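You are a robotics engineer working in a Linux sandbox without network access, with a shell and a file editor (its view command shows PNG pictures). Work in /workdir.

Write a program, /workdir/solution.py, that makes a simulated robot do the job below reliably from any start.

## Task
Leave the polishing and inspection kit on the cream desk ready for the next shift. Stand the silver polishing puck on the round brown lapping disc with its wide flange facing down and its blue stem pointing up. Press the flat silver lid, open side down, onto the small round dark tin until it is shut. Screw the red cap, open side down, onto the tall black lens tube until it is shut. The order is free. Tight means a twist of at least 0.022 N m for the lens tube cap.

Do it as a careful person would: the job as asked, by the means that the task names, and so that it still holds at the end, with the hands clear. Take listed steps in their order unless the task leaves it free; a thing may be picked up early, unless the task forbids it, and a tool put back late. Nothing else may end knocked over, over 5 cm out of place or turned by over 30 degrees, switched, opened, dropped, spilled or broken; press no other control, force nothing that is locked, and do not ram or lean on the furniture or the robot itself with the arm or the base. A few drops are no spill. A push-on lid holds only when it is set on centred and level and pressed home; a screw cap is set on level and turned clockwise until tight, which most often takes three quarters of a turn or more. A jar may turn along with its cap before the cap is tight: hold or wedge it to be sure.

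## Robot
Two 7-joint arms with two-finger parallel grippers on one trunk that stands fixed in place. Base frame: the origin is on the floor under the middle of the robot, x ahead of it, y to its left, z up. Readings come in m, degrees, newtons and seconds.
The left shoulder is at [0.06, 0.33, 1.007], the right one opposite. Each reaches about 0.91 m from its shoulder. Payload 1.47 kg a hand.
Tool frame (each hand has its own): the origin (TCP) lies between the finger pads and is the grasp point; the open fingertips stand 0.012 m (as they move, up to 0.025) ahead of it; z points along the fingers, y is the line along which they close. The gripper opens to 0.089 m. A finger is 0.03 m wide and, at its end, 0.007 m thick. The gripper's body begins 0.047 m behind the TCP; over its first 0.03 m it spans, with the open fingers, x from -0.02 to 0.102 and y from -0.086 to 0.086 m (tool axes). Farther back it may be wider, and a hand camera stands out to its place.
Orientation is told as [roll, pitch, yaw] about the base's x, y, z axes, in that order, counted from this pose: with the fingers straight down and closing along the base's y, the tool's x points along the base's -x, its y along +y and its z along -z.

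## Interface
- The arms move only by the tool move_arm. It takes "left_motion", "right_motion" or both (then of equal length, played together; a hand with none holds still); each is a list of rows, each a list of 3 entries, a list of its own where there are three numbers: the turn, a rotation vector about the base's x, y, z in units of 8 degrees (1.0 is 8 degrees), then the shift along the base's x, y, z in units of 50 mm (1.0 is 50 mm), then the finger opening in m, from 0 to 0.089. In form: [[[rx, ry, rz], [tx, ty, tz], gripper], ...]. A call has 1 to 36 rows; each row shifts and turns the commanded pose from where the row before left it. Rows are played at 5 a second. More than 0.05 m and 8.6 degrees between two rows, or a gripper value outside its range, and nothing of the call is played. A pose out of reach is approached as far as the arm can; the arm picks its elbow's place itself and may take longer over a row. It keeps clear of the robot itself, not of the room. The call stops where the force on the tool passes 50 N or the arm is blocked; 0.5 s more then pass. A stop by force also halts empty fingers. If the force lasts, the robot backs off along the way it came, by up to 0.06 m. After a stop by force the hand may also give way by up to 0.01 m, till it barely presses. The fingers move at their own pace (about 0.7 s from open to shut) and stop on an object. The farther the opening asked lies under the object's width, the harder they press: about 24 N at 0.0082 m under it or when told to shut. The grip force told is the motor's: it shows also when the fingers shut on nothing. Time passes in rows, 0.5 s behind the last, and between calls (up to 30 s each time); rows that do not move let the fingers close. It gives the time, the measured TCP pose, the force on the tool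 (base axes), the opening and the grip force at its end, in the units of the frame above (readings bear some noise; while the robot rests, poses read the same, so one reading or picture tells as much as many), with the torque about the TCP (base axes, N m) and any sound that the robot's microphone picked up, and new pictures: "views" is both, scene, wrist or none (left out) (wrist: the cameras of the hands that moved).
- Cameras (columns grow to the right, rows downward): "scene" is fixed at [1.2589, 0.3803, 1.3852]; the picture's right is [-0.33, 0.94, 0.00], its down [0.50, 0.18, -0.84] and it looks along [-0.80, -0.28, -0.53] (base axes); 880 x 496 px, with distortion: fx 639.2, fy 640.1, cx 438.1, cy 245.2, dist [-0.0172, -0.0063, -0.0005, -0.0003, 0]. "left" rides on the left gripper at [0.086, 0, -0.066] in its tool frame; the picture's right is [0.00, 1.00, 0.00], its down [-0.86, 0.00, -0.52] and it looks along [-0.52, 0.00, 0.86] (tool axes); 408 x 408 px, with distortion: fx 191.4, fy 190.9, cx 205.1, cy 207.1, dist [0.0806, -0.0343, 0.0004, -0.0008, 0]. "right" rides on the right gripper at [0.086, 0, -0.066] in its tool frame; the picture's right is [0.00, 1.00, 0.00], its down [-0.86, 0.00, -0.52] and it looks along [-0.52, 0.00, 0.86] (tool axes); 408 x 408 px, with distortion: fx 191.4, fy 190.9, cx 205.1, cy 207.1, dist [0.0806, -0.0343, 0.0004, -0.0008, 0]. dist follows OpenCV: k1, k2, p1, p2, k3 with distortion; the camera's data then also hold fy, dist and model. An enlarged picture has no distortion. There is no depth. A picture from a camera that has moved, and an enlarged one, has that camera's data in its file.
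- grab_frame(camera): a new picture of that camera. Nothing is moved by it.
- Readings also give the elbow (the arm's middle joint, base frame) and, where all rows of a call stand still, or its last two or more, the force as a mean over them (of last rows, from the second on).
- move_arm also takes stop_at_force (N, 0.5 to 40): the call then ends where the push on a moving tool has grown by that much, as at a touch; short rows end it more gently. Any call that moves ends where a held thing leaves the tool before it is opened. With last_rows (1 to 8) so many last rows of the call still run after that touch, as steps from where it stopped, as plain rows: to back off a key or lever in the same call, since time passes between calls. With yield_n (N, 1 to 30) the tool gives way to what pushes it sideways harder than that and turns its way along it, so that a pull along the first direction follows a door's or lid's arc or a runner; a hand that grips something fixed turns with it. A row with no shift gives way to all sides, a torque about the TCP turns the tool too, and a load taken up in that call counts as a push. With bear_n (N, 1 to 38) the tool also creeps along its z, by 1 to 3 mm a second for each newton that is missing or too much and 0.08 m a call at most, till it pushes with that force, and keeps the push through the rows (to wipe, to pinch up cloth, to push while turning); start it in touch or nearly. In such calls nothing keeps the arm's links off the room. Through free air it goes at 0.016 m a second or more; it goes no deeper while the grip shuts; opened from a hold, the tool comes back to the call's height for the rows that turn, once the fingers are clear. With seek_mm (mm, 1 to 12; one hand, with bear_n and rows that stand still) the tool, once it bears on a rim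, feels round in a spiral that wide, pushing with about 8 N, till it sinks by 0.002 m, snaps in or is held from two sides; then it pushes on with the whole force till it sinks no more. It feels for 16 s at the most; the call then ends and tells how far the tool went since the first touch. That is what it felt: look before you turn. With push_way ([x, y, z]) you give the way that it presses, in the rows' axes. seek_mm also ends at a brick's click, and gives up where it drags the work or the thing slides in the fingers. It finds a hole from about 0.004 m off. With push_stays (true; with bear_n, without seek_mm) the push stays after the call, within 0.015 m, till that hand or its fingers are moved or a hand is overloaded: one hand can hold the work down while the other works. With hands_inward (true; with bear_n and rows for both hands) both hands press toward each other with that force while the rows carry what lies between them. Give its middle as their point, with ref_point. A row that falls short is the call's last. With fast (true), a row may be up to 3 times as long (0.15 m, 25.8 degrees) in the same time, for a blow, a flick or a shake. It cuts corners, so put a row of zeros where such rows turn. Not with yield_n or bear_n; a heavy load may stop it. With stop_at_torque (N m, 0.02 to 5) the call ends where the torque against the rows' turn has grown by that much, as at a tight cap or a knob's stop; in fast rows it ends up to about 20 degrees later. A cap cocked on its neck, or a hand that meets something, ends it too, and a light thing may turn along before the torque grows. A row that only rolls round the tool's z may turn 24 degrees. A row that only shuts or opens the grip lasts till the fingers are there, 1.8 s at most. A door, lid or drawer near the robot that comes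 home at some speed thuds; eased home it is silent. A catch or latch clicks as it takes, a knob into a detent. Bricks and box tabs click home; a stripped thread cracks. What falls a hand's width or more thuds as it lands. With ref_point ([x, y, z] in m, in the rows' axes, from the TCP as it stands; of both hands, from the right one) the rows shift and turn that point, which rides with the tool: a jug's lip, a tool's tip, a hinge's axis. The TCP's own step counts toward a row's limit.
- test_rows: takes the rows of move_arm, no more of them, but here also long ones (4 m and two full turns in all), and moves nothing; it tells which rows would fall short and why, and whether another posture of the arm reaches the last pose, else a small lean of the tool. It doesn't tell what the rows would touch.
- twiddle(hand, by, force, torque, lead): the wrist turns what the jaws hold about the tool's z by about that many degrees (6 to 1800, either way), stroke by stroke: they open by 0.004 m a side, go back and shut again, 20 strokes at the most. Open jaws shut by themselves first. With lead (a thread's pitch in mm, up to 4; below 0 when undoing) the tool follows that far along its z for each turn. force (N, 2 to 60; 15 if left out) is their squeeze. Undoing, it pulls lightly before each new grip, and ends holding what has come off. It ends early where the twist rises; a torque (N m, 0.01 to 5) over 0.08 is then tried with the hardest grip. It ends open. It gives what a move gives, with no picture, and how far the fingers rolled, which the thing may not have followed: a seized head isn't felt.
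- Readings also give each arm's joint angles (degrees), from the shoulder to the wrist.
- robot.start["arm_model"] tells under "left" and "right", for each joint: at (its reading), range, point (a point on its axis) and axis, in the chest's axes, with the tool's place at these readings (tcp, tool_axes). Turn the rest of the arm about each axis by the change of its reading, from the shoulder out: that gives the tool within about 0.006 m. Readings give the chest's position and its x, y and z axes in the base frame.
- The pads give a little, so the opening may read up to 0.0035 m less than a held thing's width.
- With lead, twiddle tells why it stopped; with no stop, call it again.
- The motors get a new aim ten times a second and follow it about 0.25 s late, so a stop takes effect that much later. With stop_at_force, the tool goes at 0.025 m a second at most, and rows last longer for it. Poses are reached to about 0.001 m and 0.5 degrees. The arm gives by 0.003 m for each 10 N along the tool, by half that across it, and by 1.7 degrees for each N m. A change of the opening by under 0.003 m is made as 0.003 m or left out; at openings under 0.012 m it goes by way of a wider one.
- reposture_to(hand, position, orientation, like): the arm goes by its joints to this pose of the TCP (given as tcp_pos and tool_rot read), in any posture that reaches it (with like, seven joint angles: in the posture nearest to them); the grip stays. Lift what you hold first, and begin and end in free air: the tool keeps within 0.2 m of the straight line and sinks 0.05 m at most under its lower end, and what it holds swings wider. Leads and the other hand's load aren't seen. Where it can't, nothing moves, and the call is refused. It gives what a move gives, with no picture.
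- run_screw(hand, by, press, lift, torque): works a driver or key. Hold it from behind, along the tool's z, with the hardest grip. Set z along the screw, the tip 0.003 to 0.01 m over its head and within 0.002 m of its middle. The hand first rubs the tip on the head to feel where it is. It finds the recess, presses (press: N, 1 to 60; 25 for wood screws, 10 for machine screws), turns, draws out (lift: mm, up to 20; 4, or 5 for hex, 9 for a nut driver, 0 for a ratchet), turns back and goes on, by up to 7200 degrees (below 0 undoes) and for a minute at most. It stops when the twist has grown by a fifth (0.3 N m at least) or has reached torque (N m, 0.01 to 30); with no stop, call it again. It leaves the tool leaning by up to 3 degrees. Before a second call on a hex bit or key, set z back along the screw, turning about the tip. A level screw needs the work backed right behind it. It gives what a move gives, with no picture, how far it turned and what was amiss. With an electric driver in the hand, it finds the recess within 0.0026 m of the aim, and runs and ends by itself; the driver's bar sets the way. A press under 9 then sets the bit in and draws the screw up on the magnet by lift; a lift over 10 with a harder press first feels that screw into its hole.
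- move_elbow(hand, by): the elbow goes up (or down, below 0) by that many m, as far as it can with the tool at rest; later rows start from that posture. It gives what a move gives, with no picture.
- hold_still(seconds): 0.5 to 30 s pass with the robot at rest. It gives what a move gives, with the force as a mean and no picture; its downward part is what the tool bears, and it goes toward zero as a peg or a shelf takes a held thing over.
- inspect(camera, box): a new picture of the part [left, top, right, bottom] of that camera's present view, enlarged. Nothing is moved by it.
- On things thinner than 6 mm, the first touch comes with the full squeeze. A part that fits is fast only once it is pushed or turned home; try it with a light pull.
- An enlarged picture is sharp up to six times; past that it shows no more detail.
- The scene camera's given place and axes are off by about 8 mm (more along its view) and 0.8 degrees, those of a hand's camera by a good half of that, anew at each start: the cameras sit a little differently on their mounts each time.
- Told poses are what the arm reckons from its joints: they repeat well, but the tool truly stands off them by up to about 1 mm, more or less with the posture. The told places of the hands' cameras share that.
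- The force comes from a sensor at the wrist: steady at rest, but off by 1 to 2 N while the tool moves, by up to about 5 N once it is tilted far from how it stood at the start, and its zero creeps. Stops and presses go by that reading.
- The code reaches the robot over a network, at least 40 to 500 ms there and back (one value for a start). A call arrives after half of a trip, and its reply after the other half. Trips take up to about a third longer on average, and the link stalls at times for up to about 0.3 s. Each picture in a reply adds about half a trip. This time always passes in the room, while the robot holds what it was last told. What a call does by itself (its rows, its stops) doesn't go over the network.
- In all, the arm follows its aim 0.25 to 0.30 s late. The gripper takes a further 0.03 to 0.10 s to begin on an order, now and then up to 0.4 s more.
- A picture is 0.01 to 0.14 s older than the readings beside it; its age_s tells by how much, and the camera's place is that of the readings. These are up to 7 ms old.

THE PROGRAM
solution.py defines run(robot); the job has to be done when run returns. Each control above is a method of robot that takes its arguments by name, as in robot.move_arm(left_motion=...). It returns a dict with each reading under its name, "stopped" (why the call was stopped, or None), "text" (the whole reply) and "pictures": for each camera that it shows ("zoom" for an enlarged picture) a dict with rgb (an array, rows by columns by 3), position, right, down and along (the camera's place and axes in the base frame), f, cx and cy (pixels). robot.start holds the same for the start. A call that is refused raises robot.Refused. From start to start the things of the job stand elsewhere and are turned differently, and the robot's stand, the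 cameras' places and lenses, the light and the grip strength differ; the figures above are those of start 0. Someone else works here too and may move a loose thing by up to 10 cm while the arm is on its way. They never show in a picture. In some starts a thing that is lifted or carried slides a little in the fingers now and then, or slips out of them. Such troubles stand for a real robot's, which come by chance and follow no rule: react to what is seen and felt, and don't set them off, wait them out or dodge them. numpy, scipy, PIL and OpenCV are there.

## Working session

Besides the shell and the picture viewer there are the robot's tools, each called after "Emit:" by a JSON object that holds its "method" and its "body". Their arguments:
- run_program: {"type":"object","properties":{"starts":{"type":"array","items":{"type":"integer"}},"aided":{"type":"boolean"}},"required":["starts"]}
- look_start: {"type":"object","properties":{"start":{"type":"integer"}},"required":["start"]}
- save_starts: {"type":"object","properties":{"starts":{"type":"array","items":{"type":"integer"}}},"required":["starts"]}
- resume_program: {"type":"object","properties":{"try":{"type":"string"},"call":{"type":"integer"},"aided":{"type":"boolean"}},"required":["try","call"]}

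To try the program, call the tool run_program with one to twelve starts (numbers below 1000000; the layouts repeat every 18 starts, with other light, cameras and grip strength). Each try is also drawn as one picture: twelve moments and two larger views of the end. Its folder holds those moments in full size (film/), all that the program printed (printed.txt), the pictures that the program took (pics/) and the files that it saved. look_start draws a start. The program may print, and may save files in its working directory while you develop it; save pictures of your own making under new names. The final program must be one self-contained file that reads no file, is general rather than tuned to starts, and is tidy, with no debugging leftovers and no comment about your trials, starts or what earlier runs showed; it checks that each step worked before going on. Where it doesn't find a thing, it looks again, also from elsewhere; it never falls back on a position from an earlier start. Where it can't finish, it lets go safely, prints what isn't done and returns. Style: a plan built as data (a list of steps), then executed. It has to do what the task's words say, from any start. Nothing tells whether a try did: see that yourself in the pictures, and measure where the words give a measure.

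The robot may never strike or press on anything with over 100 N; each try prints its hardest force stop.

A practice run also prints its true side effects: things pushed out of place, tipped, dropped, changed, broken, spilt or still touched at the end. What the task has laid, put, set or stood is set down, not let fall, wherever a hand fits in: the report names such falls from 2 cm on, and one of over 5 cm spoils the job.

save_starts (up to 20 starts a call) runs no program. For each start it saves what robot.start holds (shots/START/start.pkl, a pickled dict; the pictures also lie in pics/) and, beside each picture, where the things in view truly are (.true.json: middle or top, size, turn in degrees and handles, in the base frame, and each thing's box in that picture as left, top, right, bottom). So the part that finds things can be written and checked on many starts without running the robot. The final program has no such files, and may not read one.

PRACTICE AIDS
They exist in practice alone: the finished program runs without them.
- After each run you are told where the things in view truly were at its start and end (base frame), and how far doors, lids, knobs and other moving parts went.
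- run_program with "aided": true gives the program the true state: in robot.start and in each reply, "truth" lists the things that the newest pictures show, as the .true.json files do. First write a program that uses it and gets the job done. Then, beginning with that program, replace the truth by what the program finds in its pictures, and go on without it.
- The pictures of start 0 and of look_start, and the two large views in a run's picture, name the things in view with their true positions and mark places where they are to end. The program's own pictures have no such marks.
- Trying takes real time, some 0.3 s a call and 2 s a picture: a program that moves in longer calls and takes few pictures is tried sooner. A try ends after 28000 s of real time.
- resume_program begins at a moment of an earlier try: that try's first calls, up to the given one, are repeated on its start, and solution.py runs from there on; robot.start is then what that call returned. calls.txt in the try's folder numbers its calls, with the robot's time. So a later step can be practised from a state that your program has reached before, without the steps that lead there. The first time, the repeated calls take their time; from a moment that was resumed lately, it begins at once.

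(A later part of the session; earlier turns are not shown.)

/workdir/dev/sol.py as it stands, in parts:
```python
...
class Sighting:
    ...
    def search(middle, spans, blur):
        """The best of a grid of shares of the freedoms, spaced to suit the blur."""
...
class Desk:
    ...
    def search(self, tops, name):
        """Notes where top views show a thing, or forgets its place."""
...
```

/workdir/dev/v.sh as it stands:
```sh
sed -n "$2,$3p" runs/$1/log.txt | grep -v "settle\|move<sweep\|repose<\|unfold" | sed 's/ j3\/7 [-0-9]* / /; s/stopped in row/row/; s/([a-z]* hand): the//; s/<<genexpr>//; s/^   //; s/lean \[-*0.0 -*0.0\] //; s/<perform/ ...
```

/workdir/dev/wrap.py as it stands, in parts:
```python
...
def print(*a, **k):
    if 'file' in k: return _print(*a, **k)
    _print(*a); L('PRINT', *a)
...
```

```bash
cd /workdir && sh dev/v.sh 024_start70 124 139 150; echo ...; sh dev/v.sh 024_start70 190 284 150
```

```text
GRIP cap right [6.3 0.0] bearing 6 room 24.9 0.9s
142 253s r grip<run 2 [404.5 -490.5 1077.0] [0.1 -0.1 155.0] F [0.5 0.0 -0.3] Tz -0.03 g 47.6 0.1 1 
144 258s r move<go<hover 12 [569.8 -273.9 838.0] [0.0 0.1 -173.5] F [0.5 -0.2 0.3] Tz -0.02 g 47.6 0 
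FIT 17 cap [571.42 -278.88 750.98] d [1.4 -5.5 0.3] sup 1.00 true [0.57, -0.28] 0.75 0
146 260s r move<take 1 [572.4 -277.6 837.7] [0.0 0.0 -174.0] F [0.2 -0.1 -0.2] Tz -0.02 g 47.6 0 
147 263s r move<touch_down<take 12 5 [571.2 -278.9 780.4] [0.0 0.0 -173.5] F [0.4 0.2 -0.3] Tz -0.02 g 47.6 0 
148 266s r touch_down<take 20 3 [571.0 -279.0 773.6] [0.0 0.0 -173.5] F [0.5 -0.1 0.0] Tz -0.01 g 47.6 0 row 11: force changed 
150 268s r grip<take 2 [571.5 -279.3 777.1] [0.0 0.0 -174.0] F [0.2 0.1 0.1] Tz -0.01 g 34.7 27.8 0 
REMOUNT left [-6.4 -2.1 -7.6] [0.23 0.21 0.25] z750.6
REMOUNT right [0.2 -3.2 -2.1] [-0.17 -0.25 -0.16] z750.6
HELD cap [10.1 -25.6 -123.8] tilt 0
151 270s r move<go<hover 15 [556.0 -256.3 900.7] [-0.1 0.3 -171.2] F [0.1 0.3 0.1] Tz -0.02 g 0.0 0 row 9: held thing left tool heard: thud
PRINT  trying to screw the cap onto the lens tube: the cap slipped out of the fingers
152 273s r move<go<clear 10 [435.7 -274.4 1076.8] [0.1 -0.1 -171.8] F [0.5 -0.2 -0.3] Tz -0.02 g 0.0 -1 
...
213 381s r move<go<hover 12 [570.1 -273.3 837.2] [-0.1 0.0 -173.7] F [0.0 0.1 -0.1] Tz -0.02 g 47.9 0 
FIT 22 cap [571.02 -278.07 751.34] d [1.3 -5.5 0.7] sup 1.00 true [0.57, -0.28] 0.75 0
215 382s r move<take 1 [570.5 -277.7 837.5] [-0.1 0.0 -173.7] F [0.0 0.2 -0.4] Tz -0.02 g 47.9 0 
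216 385s r move<touch_down<take 12 5 [571.1 -277.4 780.4] [0.3 -0.2 -173.2] F [0.0 0.4 -0.1] Tz -0.02 g 47.9 0 
217 388s r touch_down<take 20 3 [570.6 -277.2 773.3] [-0.1 0.0 -173.2] F [0.1 0.3 0.3] Tz -0.02 g 47.9 0 row 13: force changed 
219 390s r grip<take 2 [571.1 -278.4 776.8] [-0.1 0.0 -173.7] F [0.2 0.3 -0.2] Tz -0.02 g 34.3 27.7 0 
REMOUNT left [-6.4 -2.4 -7.3] [0.19 0.24 0.22] z750.4
REMOUNT right [0.1 -3.4 -1.9] [-0.21 -0.23 -0.18] z750.4
HELD cap [-1.5 -0.4 0.4] tilt 0
220 394s r move<go<hover 15 [502.3 -177.1 899.5] [0.1 0.0 -160.9] F [0.1 0.2 0.0] Tz -0.03 g 34.3 1 
FIT 23 tube [545.26 -161.60 751.31] d [0.5 1.2 0.9] sup 1.00 true [0.544, -0.163] 0.75 0
222 395s r move<land<set_on 3 [545.4 -161.8 899.2] [0.1 -0.1 -160.9] F [-0.4 -0.2 -0.4] Tz -0.03 g 34.3 2 
223 396s r move<touch_down<land 2 5 [546.2 -162.0 892.6] [0.1 0.0 -160.9] F [0.1 0.0 0.0] Tz -0.01 g 34.3 2 
TRUTH tube [0.544, -0.163, 0.8] [0.539, -0.159, 0.801] tilt 5
225 402s r touch_down<land<set_on 29 3 [544.6 -160.9 880.9] [-0.3 0.3 -160.9] F [0.1 0.4 0.3] Tz -0.01 g 34.3 2 row 20: force changed 
TRUTH tube [0.539, -0.159, 0.801] [0.538, -0.156, 0.8] tilt 2
227 406s r touch_down<land<set_on 15 3 [545.1 -162.0 876.8] [0.1 0.0 -160.9] F [0.2 0.2 0.4] Tz -0.01 g 34.3 2 row 14: force changed 
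228 408s r grip<release<set_on 2 [545.1 -162.0 876.8] [0.1 0.0 -160.9] F [0.1 0.5 0.0] Tz -0.01 g 47.6 0.1 2 
GRIP cap right [19.1 0.0] bearing 19 room 10.6 1.1s
229 410s r grip<run 2 [545.1 -162.0 876.8] [0.1 0.0 -160.9] F [0.2 0.4 0.0] Tz -0.01 g 47.6 0.0 2 
230 411s r move<go<hover 3 [545.2 -161.9 938.5] [-0.2 -0.1 -161.4] F [0.1 0.0 -0.2] Tz -0.02 g 47.6 2 
FIT 24 cap [545.42 -161.21 852.00] d [0.2 0.4 -0.4] sup 0.98 true [0.544, -0.163] 0.85 0
232 416s r move<screw 21 [545.7 -162.3 938.8] [0.0 -0.2 -6.1] F [0.2 0.2 -0.1] Tz -0.02 g 47.6 -152 
FIT 25 cap [543.87 -161.28 851.54] d [-1.5 -0.1 -0.8] sup 0.99 true [0.544, -0.163] 0.85 0
234 417s r move<take<screw 1 [543.7 -160.2 939.0] [0.0 -0.2 -6.3] F [0.0 0.6 -0.1] Tz -0.02 g 47.6 -151 
235 421s r move<take<screw 13 5 [543.4 -161.5 876.6] [0.0 -0.2 -6.3] F [0.0 0.4 -0.1] Tz -0.02 g 47.6 -150 
236 422s r grip<take<screw 2 [543.2 -161.5 876.6] [0.0 -0.2 -6.8] F [0.2 0.2 0.4] Tz -0.02 g 34.7 28.0 -149 
HELD cap [0.2 0.1 -1.8] tilt 1
237 424s r bear<screw 8 13 [544.3 -161.9 876.4] [0.1 -0.8 -6.8] F [-1.1 -0.1 13.4] Tz -0.01 g 34.7 -149 
238 425s r bear<screw 36 13 0.035 [544.6 -161.2 876.5] [0.0 -0.8 -9.6] F [0.2 0.2 0.4] Tz -0.02 g 34.7 -146 row 2: torque grew by amount asked
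239 427s r bear<try_twist<screw 8 13 [545.3 -161.5 876.5] [0.1 -1.3 -9.7] F [-0.7 -0.1 13.4] Tz -0.01 g 34.7 -146 
240 428s r bear<try_twist<screw 3 13 [545.7 -160.4 876.5] [0.1 -1.4 -24.3] F [-1.0 0.5 13.3] Tz -0.01 g 34.7 -131 
241 429s r move<ease_off<screw 1 [545.3 -160.7 876.6] [0.2 -1.0 -24.3] F [0.0 0.5 5.0] Tz -0.01 g 34.7 -132 
242 431s r grip<release<screw 2 [545.3 -160.6 876.1] [0.2 -1.0 -24.3] F [-0.2 0.3 -0.3] Tz -0.01 g 47.6 0.1 -132 
243 432s r move<screw 2 [544.6 -161.3 913.8] [-0.7 -0.7 -24.3] F [-0.1 0.2 -0.2] Tz -0.01 g 47.6 -132 
244 433s r move<screw 3 [544.1 -162.0 913.8] [0.3 -0.8 -6.6] F [0.3 0.6 0.1] Tz -0.02 g 47.6 -151 
FIT 26 cap [545.99 -159.82 851.40] d [-0.2 1.2 -1.0] sup 1.00 true [0.546, -0.161] 0.85 0
246 434s r move<take<screw 1 [546.6 -159.6 913.9] [0.0 -0.1 -6.6] F [0.2 0.2 -0.1] Tz -0.01 g 47.6 -150 
247 437s r move<take<screw 8 5 [545.5 -159.7 877.1] [-0.1 -0.1 -6.1] F [0.0 0.1 -0.1] Tz 0.0 g 47.6 -150 
248 438s r grip<take<screw 2 [545.4 -159.9 876.9] [0.0 -0.1 -6.1] F [0.0 0.1 0.0] Tz -0.01 g 34.7 27.5 -150 
HELD cap [-0.0 0.1 -1.8] tilt 0
249 440s r bear<screw 8 13 [546.2 -159.8 876.7] [0.0 -0.6 -6.1] F [-1.9 -0.9 14.8] Tz -0.02 g 34.7 -150 
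250 441s r bear<screw 36 13 0.035 [546.2 -159.5 876.7] [-0.1 -0.7 -7.6] F [0.0 0.1 0.3] Tz -0.01 g 34.7 -148 row 2: torque grew by amount asked
251 443s r bear<try_twist<screw 8 13 [547.2 -159.2 876.6] [0.0 -1.3 -7.6] F [-1.6 -0.7 13.3] Tz -0.01 g 34.7 -148 
252 445s r bear<try_twist<screw 3 13 [547.7 -158.8 876.6] [0.2 -1.5 -22.6] F [-0.4 -1.1 14.3] Tz 0.0 g 34.7 -133 
253 445s r move<ease_off<screw 1 [546.7 -159.1 877.1] [-0.2 -0.8 -22.7] F [0.8 -0.1 2.9] Tz -0.02 g 34.7 -133 
254 447s r grip<release<screw 2 [545.8 -158.8 874.1] [-0.2 -0.7 -22.7] F [0.2 0.3 0.1] Tz -0.02 g 47.6 0.1 -133 
255 448s r move<screw 2 [545.4 -159.5 914.2] [-0.2 -0.7 -22.7] F [-0.2 0.0 -0.6] Tz -0.01 g 47.6 -134 
256 449s r move<screw 3 [545.7 -159.7 914.5] [0.2 -0.8 -6.3] F [0.2 0.6 -0.1] Tz -0.02 g 47.6 -151 
FIT 27 cap [548.53 -156.93 851.41] d [1.1 2.6 -1.0] sup 1.00 true [0.549, -0.159] 0.85 0
258 450s r move<take<screw 1 [548.7 -156.9 914.3] [-0.1 -0.2 -6.4] F [0.2 -0.1 -0.1] Tz -0.01 g 47.6 -150 
259 452s r move<take<screw 8 5 [548.7 -156.5 876.3] [-0.1 -0.2 -6.4] F [0.0 0.3 0.2] Tz -0.01 g 47.6 -149 
260 454s r grip<take<screw 2 [548.9 -156.7 876.4] [0.1 0.3 -6.4] F [0.0 0.2 -0.3] Tz -0.01 g 34.7 28.1 -150 
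HELD cap [-0.6 0.6 -2.0] tilt 0
261 456s r bear<screw 8 13 [549.5 -156.5 876.5] [0.3 -0.3 -6.4] F [-1.5 -0.6 14.0] Tz -0.01 g 34.7 -150 
262 457s r bear<screw 36 13 0.035 [548.9 -155.7 876.5] [0.2 -0.5 -7.6] F [0.1 0.1 0.2] Tz -0.01 g 34.7 -148 row 2: torque grew by amount asked
263 459s r bear<try_twist<screw 8 13 [550.1 -155.6 876.5] [0.4 -1.2 -7.7] F [-1.3 -1.0 13.2] Tz -0.01 g 34.7 -148 
264 460s r bear<try_twist<screw 3 13 [550.1 -154.7 876.4] [0.4 -1.0 -22.6] F [-0.8 0.5 12.9] Tz -0.02 g 34.7 -133 
265 461s r move<ease_off<screw 1 [549.6 -154.7 876.6] [-0.2 -0.7 -22.5] F [-0.1 1.0 4.7] Tz -0.01 g 34.7 -133 
266 463s r grip<release<screw 2 [549.4 -154.9 876.7] [-0.2 -0.7 -22.5] F [0.0 0.3 0.2] Tz -0.03 g 47.6 0.0 -133 
267 464s r move<screw 2 [548.1 -156.4 913.0] [-0.7 -0.2 -22.5] F [0.1 0.2 -0.4] Tz -0.02 g 47.6 -134 
268 465s r move<screw 3 [548.2 -156.3 913.3] [0.1 -0.2 -6.8] F [0.0 0.1 -0.3] Tz -0.02 g 47.6 -150 
FIT 28 cap [549.52 -153.93 851.55] d [-0.1 0.9 -0.8] sup 1.00 true [0.55, -0.155] 0.85 0
270 466s r move<take<screw 1 [550.6 -154.2 913.6] [0.1 -0.3 -6.4] F [-0.1 0.1 0.0] Tz -0.02 g 47.6 -150 
271 469s r move<take<screw 8 5 [549.4 -153.6 876.6] [0.0 -0.2 -6.4] F [-0.1 0.0 0.0] Tz -0.02 g 47.6 -149 
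272 470s r grip<take<screw 2 [549.4 -153.6 876.9] [0.1 -0.2 -6.4] F [-0.1 -0.1 -0.1] Tz -0.02 g 34.7 27.9 -149 
HELD cap [0.3 0.3 -1.7] tilt 0
273 472s r bear<screw 8 13 [550.0 -153.7 876.7] [0.1 -0.6 -6.4] F [-1.2 -0.3 12.7] Tz -0.01 g 34.7 -149 
274 473s r bear<screw 36 13 0.035 [549.9 -153.1 876.8] [0.0 -0.6 -8.1] F [-0.1 0.2 0.3] Tz -0.02 g 34.7 -147 row 2: torque grew by amount asked
275 476s r bear<try_twist<screw 8 13 [551.4 -153.2 876.8] [0.2 -1.1 -8.1] F [-1.4 -0.3 13.3] Tz -0.02 g 34.7 -147 
276 477s r bear<try_twist<screw 3 13 [551.2 -152.4 876.6] [0.4 -1.0 -22.7] F [-1.4 0.5 14.0] Tz 0.0 g 34.7 -133 
277 478s r move<ease_off<screw 1 [551.3 -152.6 876.9] [-0.2 -0.8 -22.9] F [0.2 1.1 4.2] Tz -0.02 g 34.7 -132 
278 479s r grip<release<screw 2 [551.0 -152.3 876.8] [-0.2 -0.8 -22.8] F [-0.2 0.3 -0.2] Tz -0.02 g 47.6 0.1 -132 
279 480s r move<screw 2 [550.0 -153.7 913.7] [-0.5 -0.7 -23.0] F [-0.2 0.3 -0.2] Tz -0.01 g 47.6 -133 
280 482s r move<screw 3 [549.5 -153.6 913.6] [0.0 -0.6 -6.4] F [0.0 0.3 -0.1] Tz -0.03 g 47.6 -150 
FIT 29 cap [551.26 -151.37 851.25] d [-0.4 1.5 -1.1] sup 1.00 true [0.551, -0.153] 0.85 0
282 483s r move<take<screw 1 [551.4 -151.0 914.4] [0.2 -0.2 -6.5] F [0.1 0.5 0.0] Tz -0.01 g 47.6 -150 
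283 485s r move<take<screw 8 5 [551.3 -151.8 876.3] [0.1 -0.1 -6.5] F [0.2 0.5 0.0] Tz -0.01 g 47.6 -149 
284 486s r grip<take<screw 2 [551.3 -151.3 876.5] [-0.3 0.0 -6.4] F [-0.4 0.4 0.1] Tz -0.01 g 34.3 27.7 -148 
HELD cap [-0.1 0.6 -1.9] tilt 1
285 489s r bear<screw 8 13 [551.7 -151.5 876.5] [0.3 -0.6 -6.5] F [-0.8 0.2 13.2] Tz -0.01 g 34.3 -149 
286 490s r bear<screw 36 13 0.035 [552.5 -153.0 876.4] [0.2 -0.3 -20.5] F [0.1 -0.1 0.3] Tz -0.01 g 34.3 -135 row 4: torque grew by amount asked
287 492s r bear<try_twist<screw 8 13 [553.0 -152.6 876.4] [0.4 -0.7 -20.5] F [-0.6 -0.2 13.3] Tz -0.01 g 34.3 -135 
288 494s r bear<try_twist<screw 3 13 [553.5 -153.1 876.4] [0.0 -0.7 -35.6] F [-1.0 -2.0 13.4] Tz -0.01 g 34.3 -120 
289 494s r move<ease_off<screw 1 [553.8 -152.5 876.5] [-0.5 -0.5 -35.6] F [-0.3 -0.9 4.8] Tz -0.02 g 34.3 -120 
TRUTH cap [0.554, -0.153, 0.856] [0.68, -0.304, 0.756] tilt 180
290 496s r grip<release<screw 2 [553.8 -152.3 876.5] [-0.5 -0.5 -35.6] F [0.1 0.1 -0.3] Tz -0.01 g 47.6 0.1 -120 
291 497s r move<screw 2 [552.0 -152.2 913.1] [0.1 -0.4 -35.6] F [0.2 0.3 -0.4] Tz -0.02 g 47.6 -121 
PRINT  trying to screw the cap onto the lens tube: the cap does not come tight
292 502s r move<go<clear 23 [417.3 -202.0 1077.5] [0.0 0.2 -160.1] F [0.4 0.2 -0.3] Tz -0.02 g 47.6 -4 
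```

```bash
cd /workdir && cat > dev/land.py <<'E'
import sys,re
for r in sys.argv[1:]:
    out=[];on=False;lev=0
    for l in open(r+'/log.txt'):
        if 'REMOUNT' in l: lev=l.split('z')[-1].strip()
        if 'FIT' in l and ' tube ' in l and int(l.split()[1])>12: on=True; out.append('L'+lev)
        if not on: continue
        m=re.search(r'\[([-\d. ]+)\] \[([-\d. ]+)\] F \[([-\d. ]+)\]',l)
        if 'touch_down<land' in l and 'move<' not in l: out.append('touch '+m[1].split()[2]+' F'+m[3].split()[2]+(' LIMIT' if 'limit' in l else '')+(' '+l.split('heard:')[1].strip() if 'heard' in l else ''))
        if 'TRUTH tube' in l:
            a=[float(x) for x in re.findall(r'-?\d+\.?\d*',l)]; out.append(f'kick({1000*(a[3]-a[0]):.0f},{1000*(a[4]-a[1]):.0f},{1000*(a[5]-.8):.0f}) t{a[6]:.0f}')
        if 'HELD cap' in l: out.append('dz'+l.split(']')[0].split()[-1])
        if 'bear<screw' in l and '0.035' in l: out.append('|'+('stop'+re.search(r'row (\d+)',l)[1] if 'row' in l else 'free'))
        if 'PRINT' in l: on=False
    print(r[-2:],' '.join(out)[:200])
E
python dev/land.py runs/020_start* runs/024_start*
```

```text
20 L750.3 touch 878.9 F0.5 dz1.5 |free |free dz0.6 |stop8
22 L750.1 touch 878.5 F0.7 dz0.5 |free |free dz-0.1 |stop8
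36 L750.2 dz1.8 touch 877.7 F0.3 dz-0.5 |stop2 dz-1.7 L750.2 touch 879.6 F0.6 touch 879.8 F0.5 dz0.2 |free |free dz-0.8 |stop8
39 L750.3 touch 879.3 F0.0 dz0.4 dz2.1 |free |free dz-0.8 |stop6
42 L750.2 dz-3.3 touch 882.4 F1.8 dz1.3 |free |free dz-0.6 |stop8
44 L750.3 kick(1,-6,1) t4 touch 881.3 F0.6 kick(0,-3,0) t1 dz0.5 |free |free dz-0.7 |stop9
46 L749.6 touch 878.8 F0.1 dz1.0 |free |free dz0.0 |stop6
47 L751.3 touch 879.8 F0.5 dz0.3 |free |free dz-2.0 |stop9
48 L750.5 touch 879.6 F0.8 dz1.0 |free |free dz-1.0 |stop8 dz-2.0 |stop3 dz-1.4 |stop2
49 L750.6 touch 879.6 F0.4 dz-0.2 |free |free dz-1.1 |stop7
51 L749.9 kick(1,6,1) t4 touch 880.4 F0.9 kick(1,1,0) t0 dz1.4 |free |free dz-0.5 |stop6
53 L750.0 touch 879.4 F0.2 dz1.5 |free |free dz-0.5 |stop9 dz-1.3 |stop2
55 L750.6 touch 878.8 F0.3 dz1.3 |free |free dz-1.0 |stop7
56 L750.2 kick(1,5,1) t4 touch 880.8 F0.8 kick(0,2,0) t0 dz1.5 |free |free dz-0.6 |stop8
57 L750.2 touch 879.2 F0.5 dz0.3 |free |free dz-0.7 |stop8 dz-1.7 |stop2
58 L751.0 touch 879.6 F0.8 dz-0.5 dz0.2 |free |free dz-1.4 |stop8
59 L749.9 touch 880.2 F0.3 dz0.6 |free |free dz-0.2 |stop8
61 L750.6 dz-3.6 touch 882.2 F0.2 dz0.7 |free |free dz-0.7 |stop8
63 L750.3 touch 879.1 F0.4 dz0.1 |free |free dz-0.7 |stop7
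65 L750.2 kick(2,-5,1) t4 touch 880.9 F-0.2 kick(1,-2,0) t0 dz0.1 |free |free dz-0.5 |stop6
66 L750.3 touch 879.2 F1.0 dz0.3 |free |free dz-0.8 |stop8
68 L750.3 touch 880.5 F0.6 dz0.2 |free |free dz-0.6 |stop7
70 L750.4 kick(-5,4,1) t5 touch 880.9 F0.3 kick(-1,3,0) t2 touch 876.8 F0.4 dz-1.8 |stop2 dz-1.8 |stop2 dz-2.0 |stop2 dz-1.7 |stop2 dz-1.9 |stop4 L750.4 touch 878.2 F0.7 dz-1.8 |stop2 dz-2.0 L750.4 touch
72 L750.3 touch 879.1 F0.4 dz-0.2 |free |free dz-0.8 |stop9 dz-1.9 |stop2
```

```bash
cd /workdir && sed -n 218,226p runs/024_start70/calls.txt | cut -c1-200; cat > solution.py <<'E'
import numpy as np, cv2
def run(robot):
    def show(o, tag=''):
        T={t['name']:t for t in o.get('truth') or []}
        a,b=T.get('extra long lens tube',{}),T.get('lens tube cap',{})
        print(tag,[round(x*1000,1) for x in o['right_tcp_pos']],o['right_ft_force'],o['right_wrist_torque'],a.get('centre'),a.get('tilt'),a.get('foot_top_z'),b.get('centre'),b.get('tilt'),b.get('foot_top_z'),o['stopped'] or '', [l for l in o['text'].split('\n') if 'heard' in l] or '')
    o=robot.move_arm(right_motion=[[[0,0,0],[0,0,-0.004/0.05],0.0],[[0,0,0],[0,0,-0.004/0.05],0.0]]); show(o)
    print({k:v for t in o['truth'] if t['name'] in('lens tube cap',) for k,v in t.items()})
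    for k in range(16):
        o=robot.move_arm(right_motion=[[[0,0,0],[0,0,-0.0006/0.05],0.0]]); show(o,k)
        if abs(o['right_ft_force'][2])>12: break
E
```

```text
218 388.9 s move_arm
219 390.1 s move_arm
220 393.9 s move_arm
221 394.1 s inspect
222 395.4 s move_arm
223 396.5 s move_arm
224 397.3 s move_arm
225 402.0 s move_arm
226 402.8 s move_arm
```

Emit:
{"method": "resume_program", "body": {"try": "024_start70", "call": 224, "aided": true}}

```text
start 70: the program ran to its end; ended at 413 s after 17 calls; force stops 0; side effects: capped tube/cap is still touched; picture: runs/025_start70/film.png
truly, at the start (base frame, m): polishing puck middle [0.753, 0.151, 0.771], turned -35.0 degrees; lapping disc middle [0.635, 0.129, 0.752], turned -5.0 degrees; gel tin middle [0.627, -0.006, 0.758], turned 171.0 degrees; extra long lens tube middle [0.544, -0.163, 0.8], turned -109.0 degrees; spare lamp supply current dial middle [0.444, 0.863, 0.848], turned to 0.0 degrees (shut 0.0, open 180.0); spare amplifier middle [0.62, 0.89, 1.03], turned -108.0 degrees; mounted lens middle [0.6, 0.503, 0.756], turned -90.0 degrees; spare lamp supply middle [0.62, 0.89, 0.85], turned -108.0 degrees; lens tube cap middle [0.57, -0.28, 0.756], turned -90.0 degrees; stereo microscope power button middle [0.633, 0.433, 0.778], slid to -0.0 (shut 0.0, open 0.002); gel tin lid middle [0.58, -0.1, 0.752], turned -90.0 degrees; lens case middle [0.655, -0.371, 0.761], turned -90.0 degrees; microscope head middle [0.762, 0.363, 1.02], slid to 0.0238 (shut 0.0, open 0.024); parts box middle [0.672, -0.492, 0.8], turned -96.0 degrees
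truly, at the end (base frame, m): polishing puck middle [0.637, 0.129, 0.775], turned -47.0 degrees; lapping disc middle [0.635, 0.129, 0.752], turned -5.0 degrees; gel tin middle [0.627, -0.005, 0.758], turned 171.0 degrees; extra long lens tube middle [0.544, -0.162, 0.8], turned -108.0 degrees; lens tube cap middle [0.544, -0.162, 0.858], turned -80.0 degrees; gel tin lid middle [0.627, -0.005, 0.769], turned -95.0 degrees; parts box middle [0.76, -0.08, 0.775], turned -90.0 degrees; lens case middle [0.655, -0.371, 0.761], turned -90.0 degrees; parts box middle [0.672, -0.492, 0.8], turned -96.0 degrees; mounted lens middle [0.6, 0.503, 0.756], turned -90.0 degrees; stereo microscope power button middle [0.633, 0.433, 0.778], slid to -0.0 (shut 0.0, open 0.002); microscope head middle [0.762, 0.363, 1.02], slid to 0.0238 (shut 0.0, open 0.024); spare lamp supply current dial middle [0.444, 0.863, 0.848], turned to 0.0 degrees (shut 0.0, open 180.0); tied patch cord middle [0.918, 0.056, 0.755], turned -95.0 degrees
truly, parts that move: spare lamp supply current dial turns from 0 (shut) to 180 (open) degrees: 0 at the start, 0 to 0 on the way, 0 at the end; stereo microscope power button slides from 0 (shut) to 2 (open) mm: -0 at the start, -0 to -0 on the way, -0 at the end; microscope head slides from 0 (shut) to 24 (open) mm: 23.8 at the start, 23.8 to 23.8 on the way, 23.8 at the end; microscope focus knob turns from 0 (shut) to 300 (open) degrees: 297.5 at the start, 297.5 to 297.5 on the way, 297.5 at the end
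0.544, -0.163, 0.8] 0 [0.75, 0.85] [0.543, -0.162, 0.863] 0 [0.857, 0.869]  
{'name': 'lens tube cap', 'centre': [0.543, -0.162, 0.863], 'size': [0.035, 0.035, 0.012], 'yaw': -80.0, 'tilt': 0, 'foot_top_z': [0.857, 0.869]}
0 [544.3, -161.5, 883.4] [0.0, 0.0, -0.2] [-0.03, 0.01, -0.01] [0.544, -0.163, 0.8] 0 [0.75, 0.85] [0.543, -0.162, 0.863] 0 [0.857, 0.869]  
1 [544.4, -161.5, 883.4] [0.0, 0.2, -0.2] [-0.04, 0.01, -0.02] [0.544, -0.163, 0.8] 0 [0.75, 0.85] [0.543, -0.162, 0.863] 0 [0.857, 0.869]  
2 [544.4, -161.5, 882.3] [-0.1, 0.1, -0.1] [-0.03, -0.01, -0.02] [0.544, -0.163, 0.8] 0 [0.75, 0.85] [0.543, -0.162, 0.862] 0 [0.855, 0.868]  
3 [544.4, -161.5, 881.4] [0.3, 0.3, -0.2] [-0.06, 0.04, -0.01] [0.544, -0.163, 0.8] 0 [0.75, 0.85] [0.543, -0.162, 0.861] 0 [0.854, 0.867]  
4 [544.4, -161.5, 881.5] [0.1, 0.3, -0.3] [-0.06, 0.02, -0.01] [0.544, -0.163, 0.8] 0 [0.75, 0.85] [0.543, -0.162, 0.861] 0 [0.855, 0.867]  
5 [544.2, -161.6, 879.8] [-0.1, 0.1, -0.8] [-0.04, -0.01, -0.01] [0.543, -0.162, 0.801] 0 [0.751, 0.851] [0.543, -0.162, 0.859] 0 [0.853, 0.865]  
6 [544.3, -161.6, 879.9] [0.0, 0.3, -0.8] [-0.06, 0.0, -0.01] [0.543, -0.162, 0.801] 0 [0.751, 0.851] [0.543, -0.162, 0.859] 0 [0.853, 0.865]  
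7 [544.2, -161.6, 879.6] [-0.1, 0.2, -0.8] [-0.05, -0.01, -0.01] [0.543, -0.162, 0.801] 0 [0.75, 0.851] [0.543, -0.162, 0.859] 0 [0.853, 0.865]  
8 [544.6, -161.1, 879.2] [0.4, 0.6, 2.1] [-0.09, 0.04, -0.01] [0.543, -0.162, 0.8] 0 [0.75, 0.85] [0.543, -0.162, 0.858] 0 [0.852, 0.865]  
9 [544.8, -160.9, 879.1] [-0.2, 0.3, 4.2] [-0.11, 0.09, -0.02] [0.544, -0.162, 0.8] 0 [0.75, 0.85] [0.543, -0.162, 0.858] 0 [0.852, 0.864]  
10 [544.9, -160.9, 879.1] [-0.1, 0.4, 4.1] [-0.12, 0.1, -0.02] [0.544, -0.162, 0.8] 0 [0.75, 0.85] [0.544, -0.162, 0.858] 0 [0.852, 0.864]  
11 [544.9, -161.1, 879.2] [-0.6, 0.8, 5.8] [-0.11, 0.14, -0.02] [0.544, -0.162, 0.8] 0 [0.75, 0.85] [0.544, -0.162, 0.858] 0 [0.852, 0.865]  
12 [544.9, -161.1, 879.2] [-0.1, 0.9, 5.2] [-0.07, 0.08, -0.01] [0.544, -0.162, 0.8] 0 [0.75, 0.85] [0.544, -0.162, 0.858] 0 [0.852, 0.865]  
13 [544.9, -160.8, 879.1] [-0.2, -0.2, 6.9] [-0.17, 0.15, -0.02] [0.544, -0.162, 0.8] 0 [0.75, 0.85] [0.544, -0.162, 0.858] 0 [0.852, 0.864]  
14 [545.1, -160.9, 879.1] [-1.8, 0.6, 9.0] [-0.16, 0.17, -0.03] [0.544, -0.162, 0.8] 0 [0.75, 0.85] [0.544, -0.162, 0.858] 0 [0.852, 0.864]  
15 [545.1, -160.9, 879.1] [-1.7, 0.4, 8.9] [-0.14, 0.17, -0.03] [0.544, -0.162, 0.8] 0 [0.75, 0.85] [0.544, -0.162, 0.858] 0 [0.852, 0.864]
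```

```bash
cd /workdir && cat > solution.py <<'E'
import numpy as np, cv2
def run(robot):
    def show(o, tag=''):
        T={t['name']:t for t in o.get('truth') or []}
        a,b=T.get('extra long lens tube',{}),T.get('lens tube cap',{})
        print(tag,[round(x*1000,1) for x in o['right_tcp_pos']],o['right_ft_force'],o['right_wrist_torque'],a.get('centre'),a.get('tilt'),b.get('centre'),b.get('tilt'),o['stopped'] or '', [l for l in o['text'].split('\n') if 'heard' in l] or '')
    show(robot.start)
    o=robot.grab_frame(camera='scene'); p=o['pictures']['scene']
    d=np.array([0.542,-0.16,0.81])-p['position']; u=p['cx']+p['f']*(d@p['right'])/(d@p['along']); v=p['cy']+p['f']*(d@p['down'])/(d@p['along'])
    z=robot.inspect(camera='scene',box=[int(u-45),int(v-50),int(u+45),int(v+40)])['pictures']['zoom']['rgb']
    w=robot.inspect(camera='right',box=[104,130,304,330])['pictures']['zoom']['rgb']
    cv2.imwrite('k.png',np.hstack([cv2.resize(a,(450,450)) for a in (z,w)])[...,::-1])
    for k in range(2): show(robot.hold_still(seconds=0.5))
    for k in range(6):
        o=robot.move_arm(right_motion=[[[0,0,0],[0,0,-0.001/0.05],0.0]]); show(o,k)
        if abs(o['right_ft_force'][2])>12: break
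E
```

```text
(no output)
```

Emit:
{"method": "resume_program", "body": {"try": "024_start70", "call": 225, "aided": true}}

```text
start 70: the program ran to its end; ended at 410 s after 11 calls; force stops 0; side effects: capped tube/cap is still touched; picture: runs/026_start70/film.png
truly, at the start (base frame, m): polishing puck middle [0.753, 0.151, 0.771], turned -35.0 degrees; lapping disc middle [0.635, 0.129, 0.752], turned -5.0 degrees; gel tin middle [0.627, -0.006, 0.758], turned 171.0 degrees; extra long lens tube middle [0.544, -0.163, 0.8], turned -109.0 degrees; spare lamp supply current dial middle [0.444, 0.863, 0.848], turned to 0.0 degrees (shut 0.0, open 180.0); spare amplifier middle [0.62, 0.89, 1.03], turned -108.0 degrees; mounted lens middle [0.6, 0.503, 0.756], turned -90.0 degrees; spare lamp supply middle [0.62, 0.89, 0.85], turned -108.0 degrees; lens tube cap middle [0.57, -0.28, 0.756], turned -90.0 degrees; stereo microscope power button middle [0.633, 0.433, 0.778], slid to -0.0 (shut 0.0, open 0.002); gel tin lid middle [0.58, -0.1, 0.752], turned -90.0 degrees; lens case middle [0.655, -0.371, 0.761], turned -90.0 degrees; microscope head middle [0.762, 0.363, 1.02], slid to 0.0238 (shut 0.0, open 0.024); parts box middle [0.672, -0.492, 0.8], turned -96.0 degrees
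truly, at the end (base frame, m): polishing puck middle [0.637, 0.129, 0.775], turned -47.0 degrees; lapping disc middle [0.635, 0.129, 0.752], turned -5.0 degrees; gel tin middle [0.627, -0.005, 0.758], turned 171.0 degrees; extra long lens tube middle [0.54, -0.158, 0.801], turned -104.0 degrees; lens tube cap middle [0.544, -0.161, 0.86], turned -80.0 degrees; gel tin lid middle [0.627, -0.005, 0.769], turned -95.0 degrees; parts box middle [0.76, -0.08, 0.775], turned -90.0 degrees; lens case middle [0.655, -0.371, 0.761], turned -90.0 degrees; parts box middle [0.672, -0.492, 0.8], turned -96.0 degrees; mounted lens middle [0.6, 0.503, 0.756], turned -90.0 degrees; stereo microscope power button middle [0.633, 0.433, 0.778], slid to -0.0 (shut 0.0, open 0.002); microscope head middle [0.762, 0.363, 1.02], slid to 0.0238 (shut 0.0, open 0.024); tied patch cord middle [0.918, 0.056, 0.755], turned -95.0 degrees
truly, parts that move: spare lamp supply current dial turns from 0 (shut) to 180 (open) degrees: 0 at the start, 0 to 0 on the way, 0 at the end; stereo microscope power button slides from 0 (shut) to 2 (open) mm: -0 at the start, -0 to -0 on the way, -0 at the end; microscope head slides from 0 (shut) to 24 (open) mm: 23.8 at the start, 23.8 to 23.8 on the way, 23.8 at the end
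 [544.6, -161.2, 881.0] [0.1, 0.4, 0.3] [-0.05, 0.04, -0.01] [0.539, -0.159, 0.801] 5 [0.543, -0.162, 0.86] 0 stopped in row 20 (right hand): the force on the tool changed by as much as was asked; the commanded pose now lies on the row's line, as far along as the tool got 
 [544.7, -161.1, 881.0] [0.1, 0.3, -0.3] [-0.07, 0.03, -0.01] [0.539, -0.159, 0.801] 5 [0.543, -0.162, 0.86] 0  
 [544.7, -161.1, 881.0] [0.2, 0.3, -0.3] [-0.05, 0.04, -0.02] [0.539, -0.159, 0.801] 5 [0.543, -0.162, 0.86] 0  
0 [544.8, -160.9, 881.0] [-0.3, 0.4, 1.9] [-0.06, 0.06, -0.02] [0.539, -0.159, 0.801] 5 [0.543, -0.162, 0.86] 0  
1 [544.7, -161.3, 881.0] [-0.3, 0.7, 3.6] [-0.01, 0.07, -0.01] [0.539, -0.159, 0.801] 5 [0.543, -0.162, 0.86] 0  
2 [545.0, -160.9, 881.0] [-1.0, 0.2, 5.5] [-0.06, 0.12, -0.01] [0.54, -0.159, 0.801] 5 [0.544, -0.162, 0.86] 0  
3 [545.3, -161.0, 880.9] [-1.1, 0.3, 7.0] [-0.05, 0.16, -0.01] [0.54, -0.159, 0.801] 5 [0.544, -0.162, 0.86] 0  
4 [544.9, -160.7, 880.8] [-1.3, 0.4, 8.2] [-0.05, 0.17, -0.01] [0.54, -0.159, 0.801] 5 [0.544, -0.162, 0.86] 0  
5 [545.0, -160.5, 880.8] [-1.7, 0.2, 9.8] [-0.06, 0.2, -0.01] [0.54, -0.158, 0.801] 5 [0.544, -0.161, 0.86] 0
```

View /workdir/runs/026_start70/k.png

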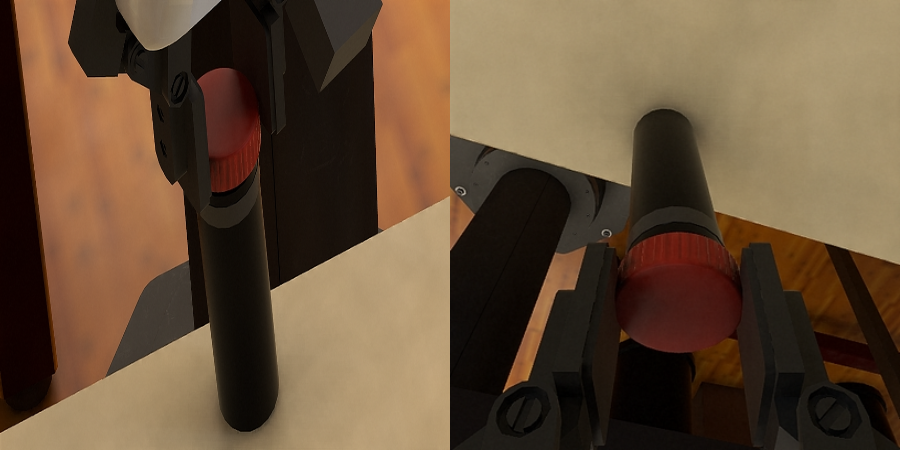

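```bash
cd /workdir && cat > dev/x_land.py <<'E'
import numpy as np, cv2
def run(robot):
    S={'o':robot.start}; out=open('x.txt','w')
    def T(n): return next(t for t in S['o']['truth'] if t['name']==n)
    tube=lambda:T('extra long lens tube'); cap=lambda:T('lens tube cap')
    tcp=lambda:np.array(S['o']['right_tcp_pos'])
    def mv(d,n=1,**k):
        S['o']=robot.move_arm(right_motion=[[[0,0,0],(np.array(d)/n/0.05).tolist(),0.0]]*n,**k); return S['o']
    def to(p):
        for _ in range(4):
            if np.linalg.norm(p-tcp())<0.0004: break
            mv(p-tcp())
    def st(): return f"z{tcp()[2]*1000:.1f} F{S['o']['right_ft_force'][2]} tube{np.round((np.array(tube()['centre'])-cap()['centre'])[:2]*1000).astype(int)} z{tube()['centre'][2]} t{tube()['tilt']}/{cap()['tilt']}"
    for mode in MODES:
      for off in OFFS:
        to(np.r_[tcp()[:2],0.887])
        rel=(np.array(tube()['centre'])-cap()['centre'])[:2]
        a=st()
        if np.linalg.norm(rel)>0.0012: to(tcp()+np.r_[rel,0])
        to(tcp()+np.r_[off,0]/1000); p0=tcp()
        if mode=='A': mv([0,0,-0.014],20,stop_at_force=3)
        if mode=='B': mv([0,0,0.878-p0[2]],1)
        if mode=='C': mv([0,0,-0.0108],36,stop_at_force=3)
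        if mode=='D': mv([0,0,-0.014],7,stop_at_force=3)
        if mode=='E': mv([0,0,0.878-p0[2]],13)
        if mode=='F': mv([0,0,0],12,bear_n=3)
        print(mode,off,'before',a,'| after',st(),'hand',np.round((tcp()-p0)[:2]*1000,1),file=out,flush=True)
        if tube()['tilt']>1:
            rel=(np.array(tube()['centre'])-cap()['centre'])[:2]; mv(np.r_[rel*1.7,-0.001],4); print('   righted',st(),file=out,flush=True)
        if tube()['tilt']>20: return
E
(echo "MODES='AB'; OFFS=[(0,0),(1,0),(0,1),(-1,-1),(0,-2),(2,0),(-1,1)]"; cat dev/x_land.py) > solution.py
```

```text
(no output)
```

Emit:
{"method": "resume_program", "body": {"try": "024_start70", "call": 224, "aided": true}}

```text
start 70: the program ran to its end; ended at 511 s after 109 calls; force stops 0; side effects: capped tube/cap is still touched; picture: runs/027_start70/film.png
truly, at the start (base frame, m): polishing puck middle [0.753, 0.151, 0.771], turned -35.0 degrees; lapping disc middle [0.635, 0.129, 0.752], turned -5.0 degrees; gel tin middle [0.627, -0.006, 0.758], turned 171.0 degrees; extra long lens tube middle [0.544, -0.163, 0.8], turned -109.0 degrees; spare lamp supply current dial middle [0.444, 0.863, 0.848], turned to 0.0 degrees (shut 0.0, open 180.0); spare amplifier middle [0.62, 0.89, 1.03], turned -108.0 degrees; mounted lens middle [0.6, 0.503, 0.756], turned -90.0 degrees; spare lamp supply middle [0.62, 0.89, 0.85], turned -108.0 degrees; lens tube cap middle [0.57, -0.28, 0.756], turned -90.0 degrees; stereo microscope power button middle [0.633, 0.433, 0.778], slid to -0.0 (shut 0.0, open 0.002); gel tin lid middle [0.58, -0.1, 0.752], turned -90.0 degrees; lens case middle [0.655, -0.371, 0.761], turned -90.0 degrees; microscope head middle [0.762,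 0.363, 1.02], slid to 0.0238 (shut 0.0, open 0.024); parts box middle [0.672, -0.492, 0.8], turned -96.0 degrees
truly, at the end (base frame, m): polishing puck middle [0.637, 0.129, 0.775], turned -47.0 degrees; lapping disc middle [0.635, 0.129, 0.752], turned -5.0 degrees; gel tin middle [0.627, -0.005, 0.758], turned 171.0 degrees; extra long lens tube middle [0.544, -0.166, 0.8], turned -109.0 degrees; lens tube cap middle [0.544, -0.166, 0.858], turned -80.0 degrees; gel tin lid middle [0.627, -0.005, 0.769], turned -95.0 degrees; parts box middle [0.76, -0.08, 0.775], turned -90.0 degrees; lens case middle [0.655, -0.371, 0.761], turned -90.0 degrees; parts box middle [0.672, -0.492, 0.8], turned -96.0 degrees; mounted lens middle [0.6, 0.503, 0.756], turned -90.0 degrees; stereo microscope power button middle [0.633, 0.433, 0.778], slid to -0.0 (shut 0.0, open 0.002); microscope head middle [0.762, 0.363, 1.02], slid to 0.0238 (shut 0.0, open 0.024)
truly, parts that move: spare lamp supply current dial turns from 0 (shut) to 180 (open) degrees: 0 at the start, 0 to 0 on the way, 0 at the end; stereo microscope power button slides from 0 (shut) to 2 (open) mm: -0 at the start, -0 to -0 on the way, -0 at the end; microscope head slides from 0 (shut) to 24 (open) mm: 23.8 at the start, 23.8 to 23.8 on the way, 23.8 at the end
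```

```bash
cd /workdir && cat runs/027_start70/x.txt
```

```text
A (0, 0) before z887.1 F-0.1 tube[ 1 -1] z0.8 t0/0 | after z879.3 F0.5 tube[0 1] z0.8 t0/0 hand [0.3 0.3]
A (1, 0) before z887.2 F-0.8 tube[0 0] z0.808 t0/0 | after z879.2 F0.2 tube[0 0] z0.8 t0/0 hand [0.1 0.5]
A (0, 1) before z887.2 F-0.6 tube[0 0] z0.808 t0/0 | after z879.4 F0.6 tube[0 0] z0.8 t0/0 hand [-0.5  0.2]
A (-1, -1) before z887.3 F-0.7 tube[0 0] z0.808 t0/0 | after z879.1 F0.5 tube[0 0] z0.8 t0/0 hand [-0.3  0.5]
A (0, -2) before z887.2 F-0.7 tube[0 0] z0.808 t0/0 | after z879.2 F0.0 tube[0 0] z0.8 t0/0 hand [0.1 0.4]
A (2, 0) before z887.5 F-0.6 tube[0 1] z0.808 t0/0 | after z879.2 F0.2 tube[0 0] z0.8 t0/0 hand [-0.2  0.3]
A (-1, 1) before z886.8 F-0.9 tube[0 0] z0.808 t0/0 | after z879.4 F0.2 tube[0 0] z0.8 t0/0 hand [0.  0.7]
B (0, 0) before z887.2 F-0.9 tube[0 0] z0.808 t0/0 | after z879.2 F1.1 tube[0 0] z0.8 t0/0 hand [0.3 0.3]
B (1, 0) before z886.3 F-0.6 tube[0 0] z0.807 t0/0 | after z878.9 F1.3 tube[0 0] z0.8 t0/0 hand [0.5 0.7]
B (0, 1) before z887.0 F-0.7 tube[0 1] z0.808 t0/0 | after z879.0 F1.0 tube[0 1] z0.8 t0/0 hand [0.3 0. ]
B (-1, -1) before z887.3 F-0.7 tube[0 0] z0.808 t0/0 | after z879.1 F-0.6 tube[0 1] z0.8 t0/0 hand [ 0.1 -0.9]
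B (0, -2) before z886.6 F-0.7 tube[0 0] z0.808 t0/0 | after z879.0 F1.7 tube[0 0] z0.8 t0/0 hand [-0.1 -0.3]
B (2, 0) before z887.3 F-0.7 tube[0 1] z0.808 t0/0 | after z878.9 F1.0 tube[0 0] z0.8 t0/0 hand [-0.4  0.3]
B (-1, 1) before z886.9 F-0.5 tube[0 0] z0.808 t0/0 | after z879.0 F2.6 tube[0 0] z0.8 t0/0 hand [0.4 0.4]
```

```bash
cd /workdir && for s in 024_start56 024_start65 020_start44; do n=$(grep -n "TRUTH tube" runs/$s/log.txt | head -1 | cut -d: -f1); sh dev/v.sh $s $((n-5)) $((n+15)) 125 | grep -v "^GRIP\|grip<run\|move<take\|move<screw\|hover"; echo; done
```

```text
HELD cap [0.7 -0.2 -0.2] tilt 0
FIT 18 tube [597.56 -380.11 750.09] d [1.1 -3.6 -0.1] sup 0.98 true [0.598, -0.381] 0.75 0
157 263s r move<land<set_on 3 [597.4 -379.9 899.5] [0.1 0.2 174.9] F [0.2 0.2 -0.1] Tz 0.0 g 34.7 0 
158 264s r move<touch_down<land 2 5 [596.7 -379.9 891.7] [0.1 0.2 174.9] F [0.1 0.1 0.1] Tz 0.0 g 34.7 0 
TRUTH tube [0.598, -0.381, 0.8] [0.599, -0.376, 0.801] tilt 4
159 268s r touch_down<land<set_on 29 3 [597.5 -380.3 880.8] [0.0 0.2 174.9] F [0.3 0.3 0.8] Tz -0.01 g 34.7 0 row 20: force c
TRUTH tube [0.599, -0.376, 0.801] [0.599, -0.374, 0.8] tilt 0
TRUTH cap [0.598, -0.38, 0.86] [0.599, -0.374, 0.859] tilt 0
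160 270s r grip<release<set_on 2 [597.5 -380.2 880.8] [0.0 0.2 174.9] F [0.1 0.2 0.1] Tz 0.0 g 47.7 0.1 0 
FIT 19 cap [599.31 -372.14 853.79] d [1.7 8.0 1.6] sup 0.89 true [0.599, -0.373] 0.852 0
FIT 20 cap [598.30 -371.64 852.71] d [-1.0 0.5 0.5] sup 0.99 true [0.599, -0.373] 0.852 0
169 284s r grip<take<screw 2 [598.6 -371.0 877.2] [0.3 -0.1 -30.4] F [0.1 0.2 0.2] Tz -0.01 g 34.7 27.8 -149 
HELD cap [-1.7 -0.5 1.5] tilt 1

HELD cap [-1.8 -0.8 0.2] tilt 0
FIT 18 tube [521.73 -155.79 750.90] d [-1.7 -1.2 0.7] sup 0.99 true [0.52, -0.156] 0.75 0
157 325s r move<land<set_on 3 [522.5 -156.2 899.7] [-0.2 0.0 -159.1] F [0.4 0.5 -0.9] Tz -0.01 g 34.8 1 
158 326s r move<touch_down<land 2 5 [521.8 -155.6 891.5] [0.3 -0.3 -159.1] F [0.2 0.5 -0.8] Tz -0.01 g 34.8 2 
TRUTH tube [0.52, -0.156, 0.8] [0.522, -0.161, 0.801] tilt 4
159 331s r touch_down<land<set_on 29 3 [522.6 -156.4 880.9] [-0.2 -0.1 -159.1] F [0.3 0.6 -0.2] Tz 0.0 g 34.8 1 row 20: force
TRUTH tube [0.522, -0.161, 0.801] [0.523, -0.163, 0.8] tilt 0
TRUTH cap [0.521, -0.158, 0.86] [0.523, -0.163, 0.858] tilt 0
160 332s r grip<release<set_on 2 [521.9 -156.3 881.1] [-0.2 0.0 -159.1] F [0.4 0.7 -0.8] Tz 0.0 g 47.6 0.1 1 
FIT 19 cap [525.10 -162.55 853.59] d [3.4 -6.8 1.4] sup 0.96 true [0.523, -0.163] 0.852 0
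FIT 20 cap [524.00 -162.97 853.81] d [-1.1 -0.4 1.6] sup 1.00 true [0.523, -0.163] 0.852 0
168 349s r grip<take<screw 2 [524.5 -163.2 876.4] [-0.1 0.2 -3.8] F [0.2 0.5 -0.7] Tz 0.0 g 34.4 27.0 -153 
HELD cap [0.7 0.2 0.1] tilt 0
169 351s r bear<screw 8 13 [525.0 -162.8 876.5] [-0.1 -0.3 -3.8] F [-1.7 0.8 13.1] Tz -0.02 g 34.4 -153 

HELD cap [-1.2 -0.2 -0.2] tilt 0
FIT 18 tube [563.43 -365.58 751.24] d [0.4 -3.6 0.9] sup 0.99 true [0.563, -0.364] 0.75 0
156 283s r move<land<set_on 3 [563.9 -365.9 900.1] [-0.2 -0.2 176.1] F [0.3 0.2 0.3] Tz -0.01 g 34.6 -1 
157 284s r move<touch_down<land 2 5 [564.5 -365.6 891.9] [0.2 -0.2 176.7] F [0.2 0.3 0.3] Tz 0.0 g 34.6 -1 
TRUTH tube [0.563, -0.364, 0.8] [0.564, -0.37, 0.801] tilt 4
158 288s r touch_down<land<set_on 29 3 [564.6 -365.8 881.3] [0.2 -0.2 176.6] F [0.1 0.1 0.6] Tz -0.01 g 34.6 -1 row 20  force
TRUTH tube [0.564, -0.37, 0.801] [0.564, -0.373, 0.8] tilt 1
TRUTH cap [0.563, -0.366, 0.86] [0.564, -0.372, 0.859] tilt 1
159 290s r grip<release<set_on 2 [564.1 -365.0 881.3] [0.2 -0.2 176.6] F [0.3 0.0 -0.1] Tz -0.01 g 47.5 0.0 -1 
FIT 19 cap [565.06 -375.03 853.95] d [1.6 -9.4 1.6] sup 1.00 true [0.564, -0.374] 0.852 0
FIT 20 cap [563.46 -374.78 853.83] d [-1.6 0.2 1.5] sup 1.00 true [0.564, -0.374] 0.852 0
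168 306s r grip<take<screw 2 [563.5 -375.1 877.3] [0.1 -0.1 -28.9] F [0.1 -0.1 -0.1] Tz 0.0 g 34.9 22.0 -155 
HELD cap [0.6 0.0 0.5] tilt 0
```

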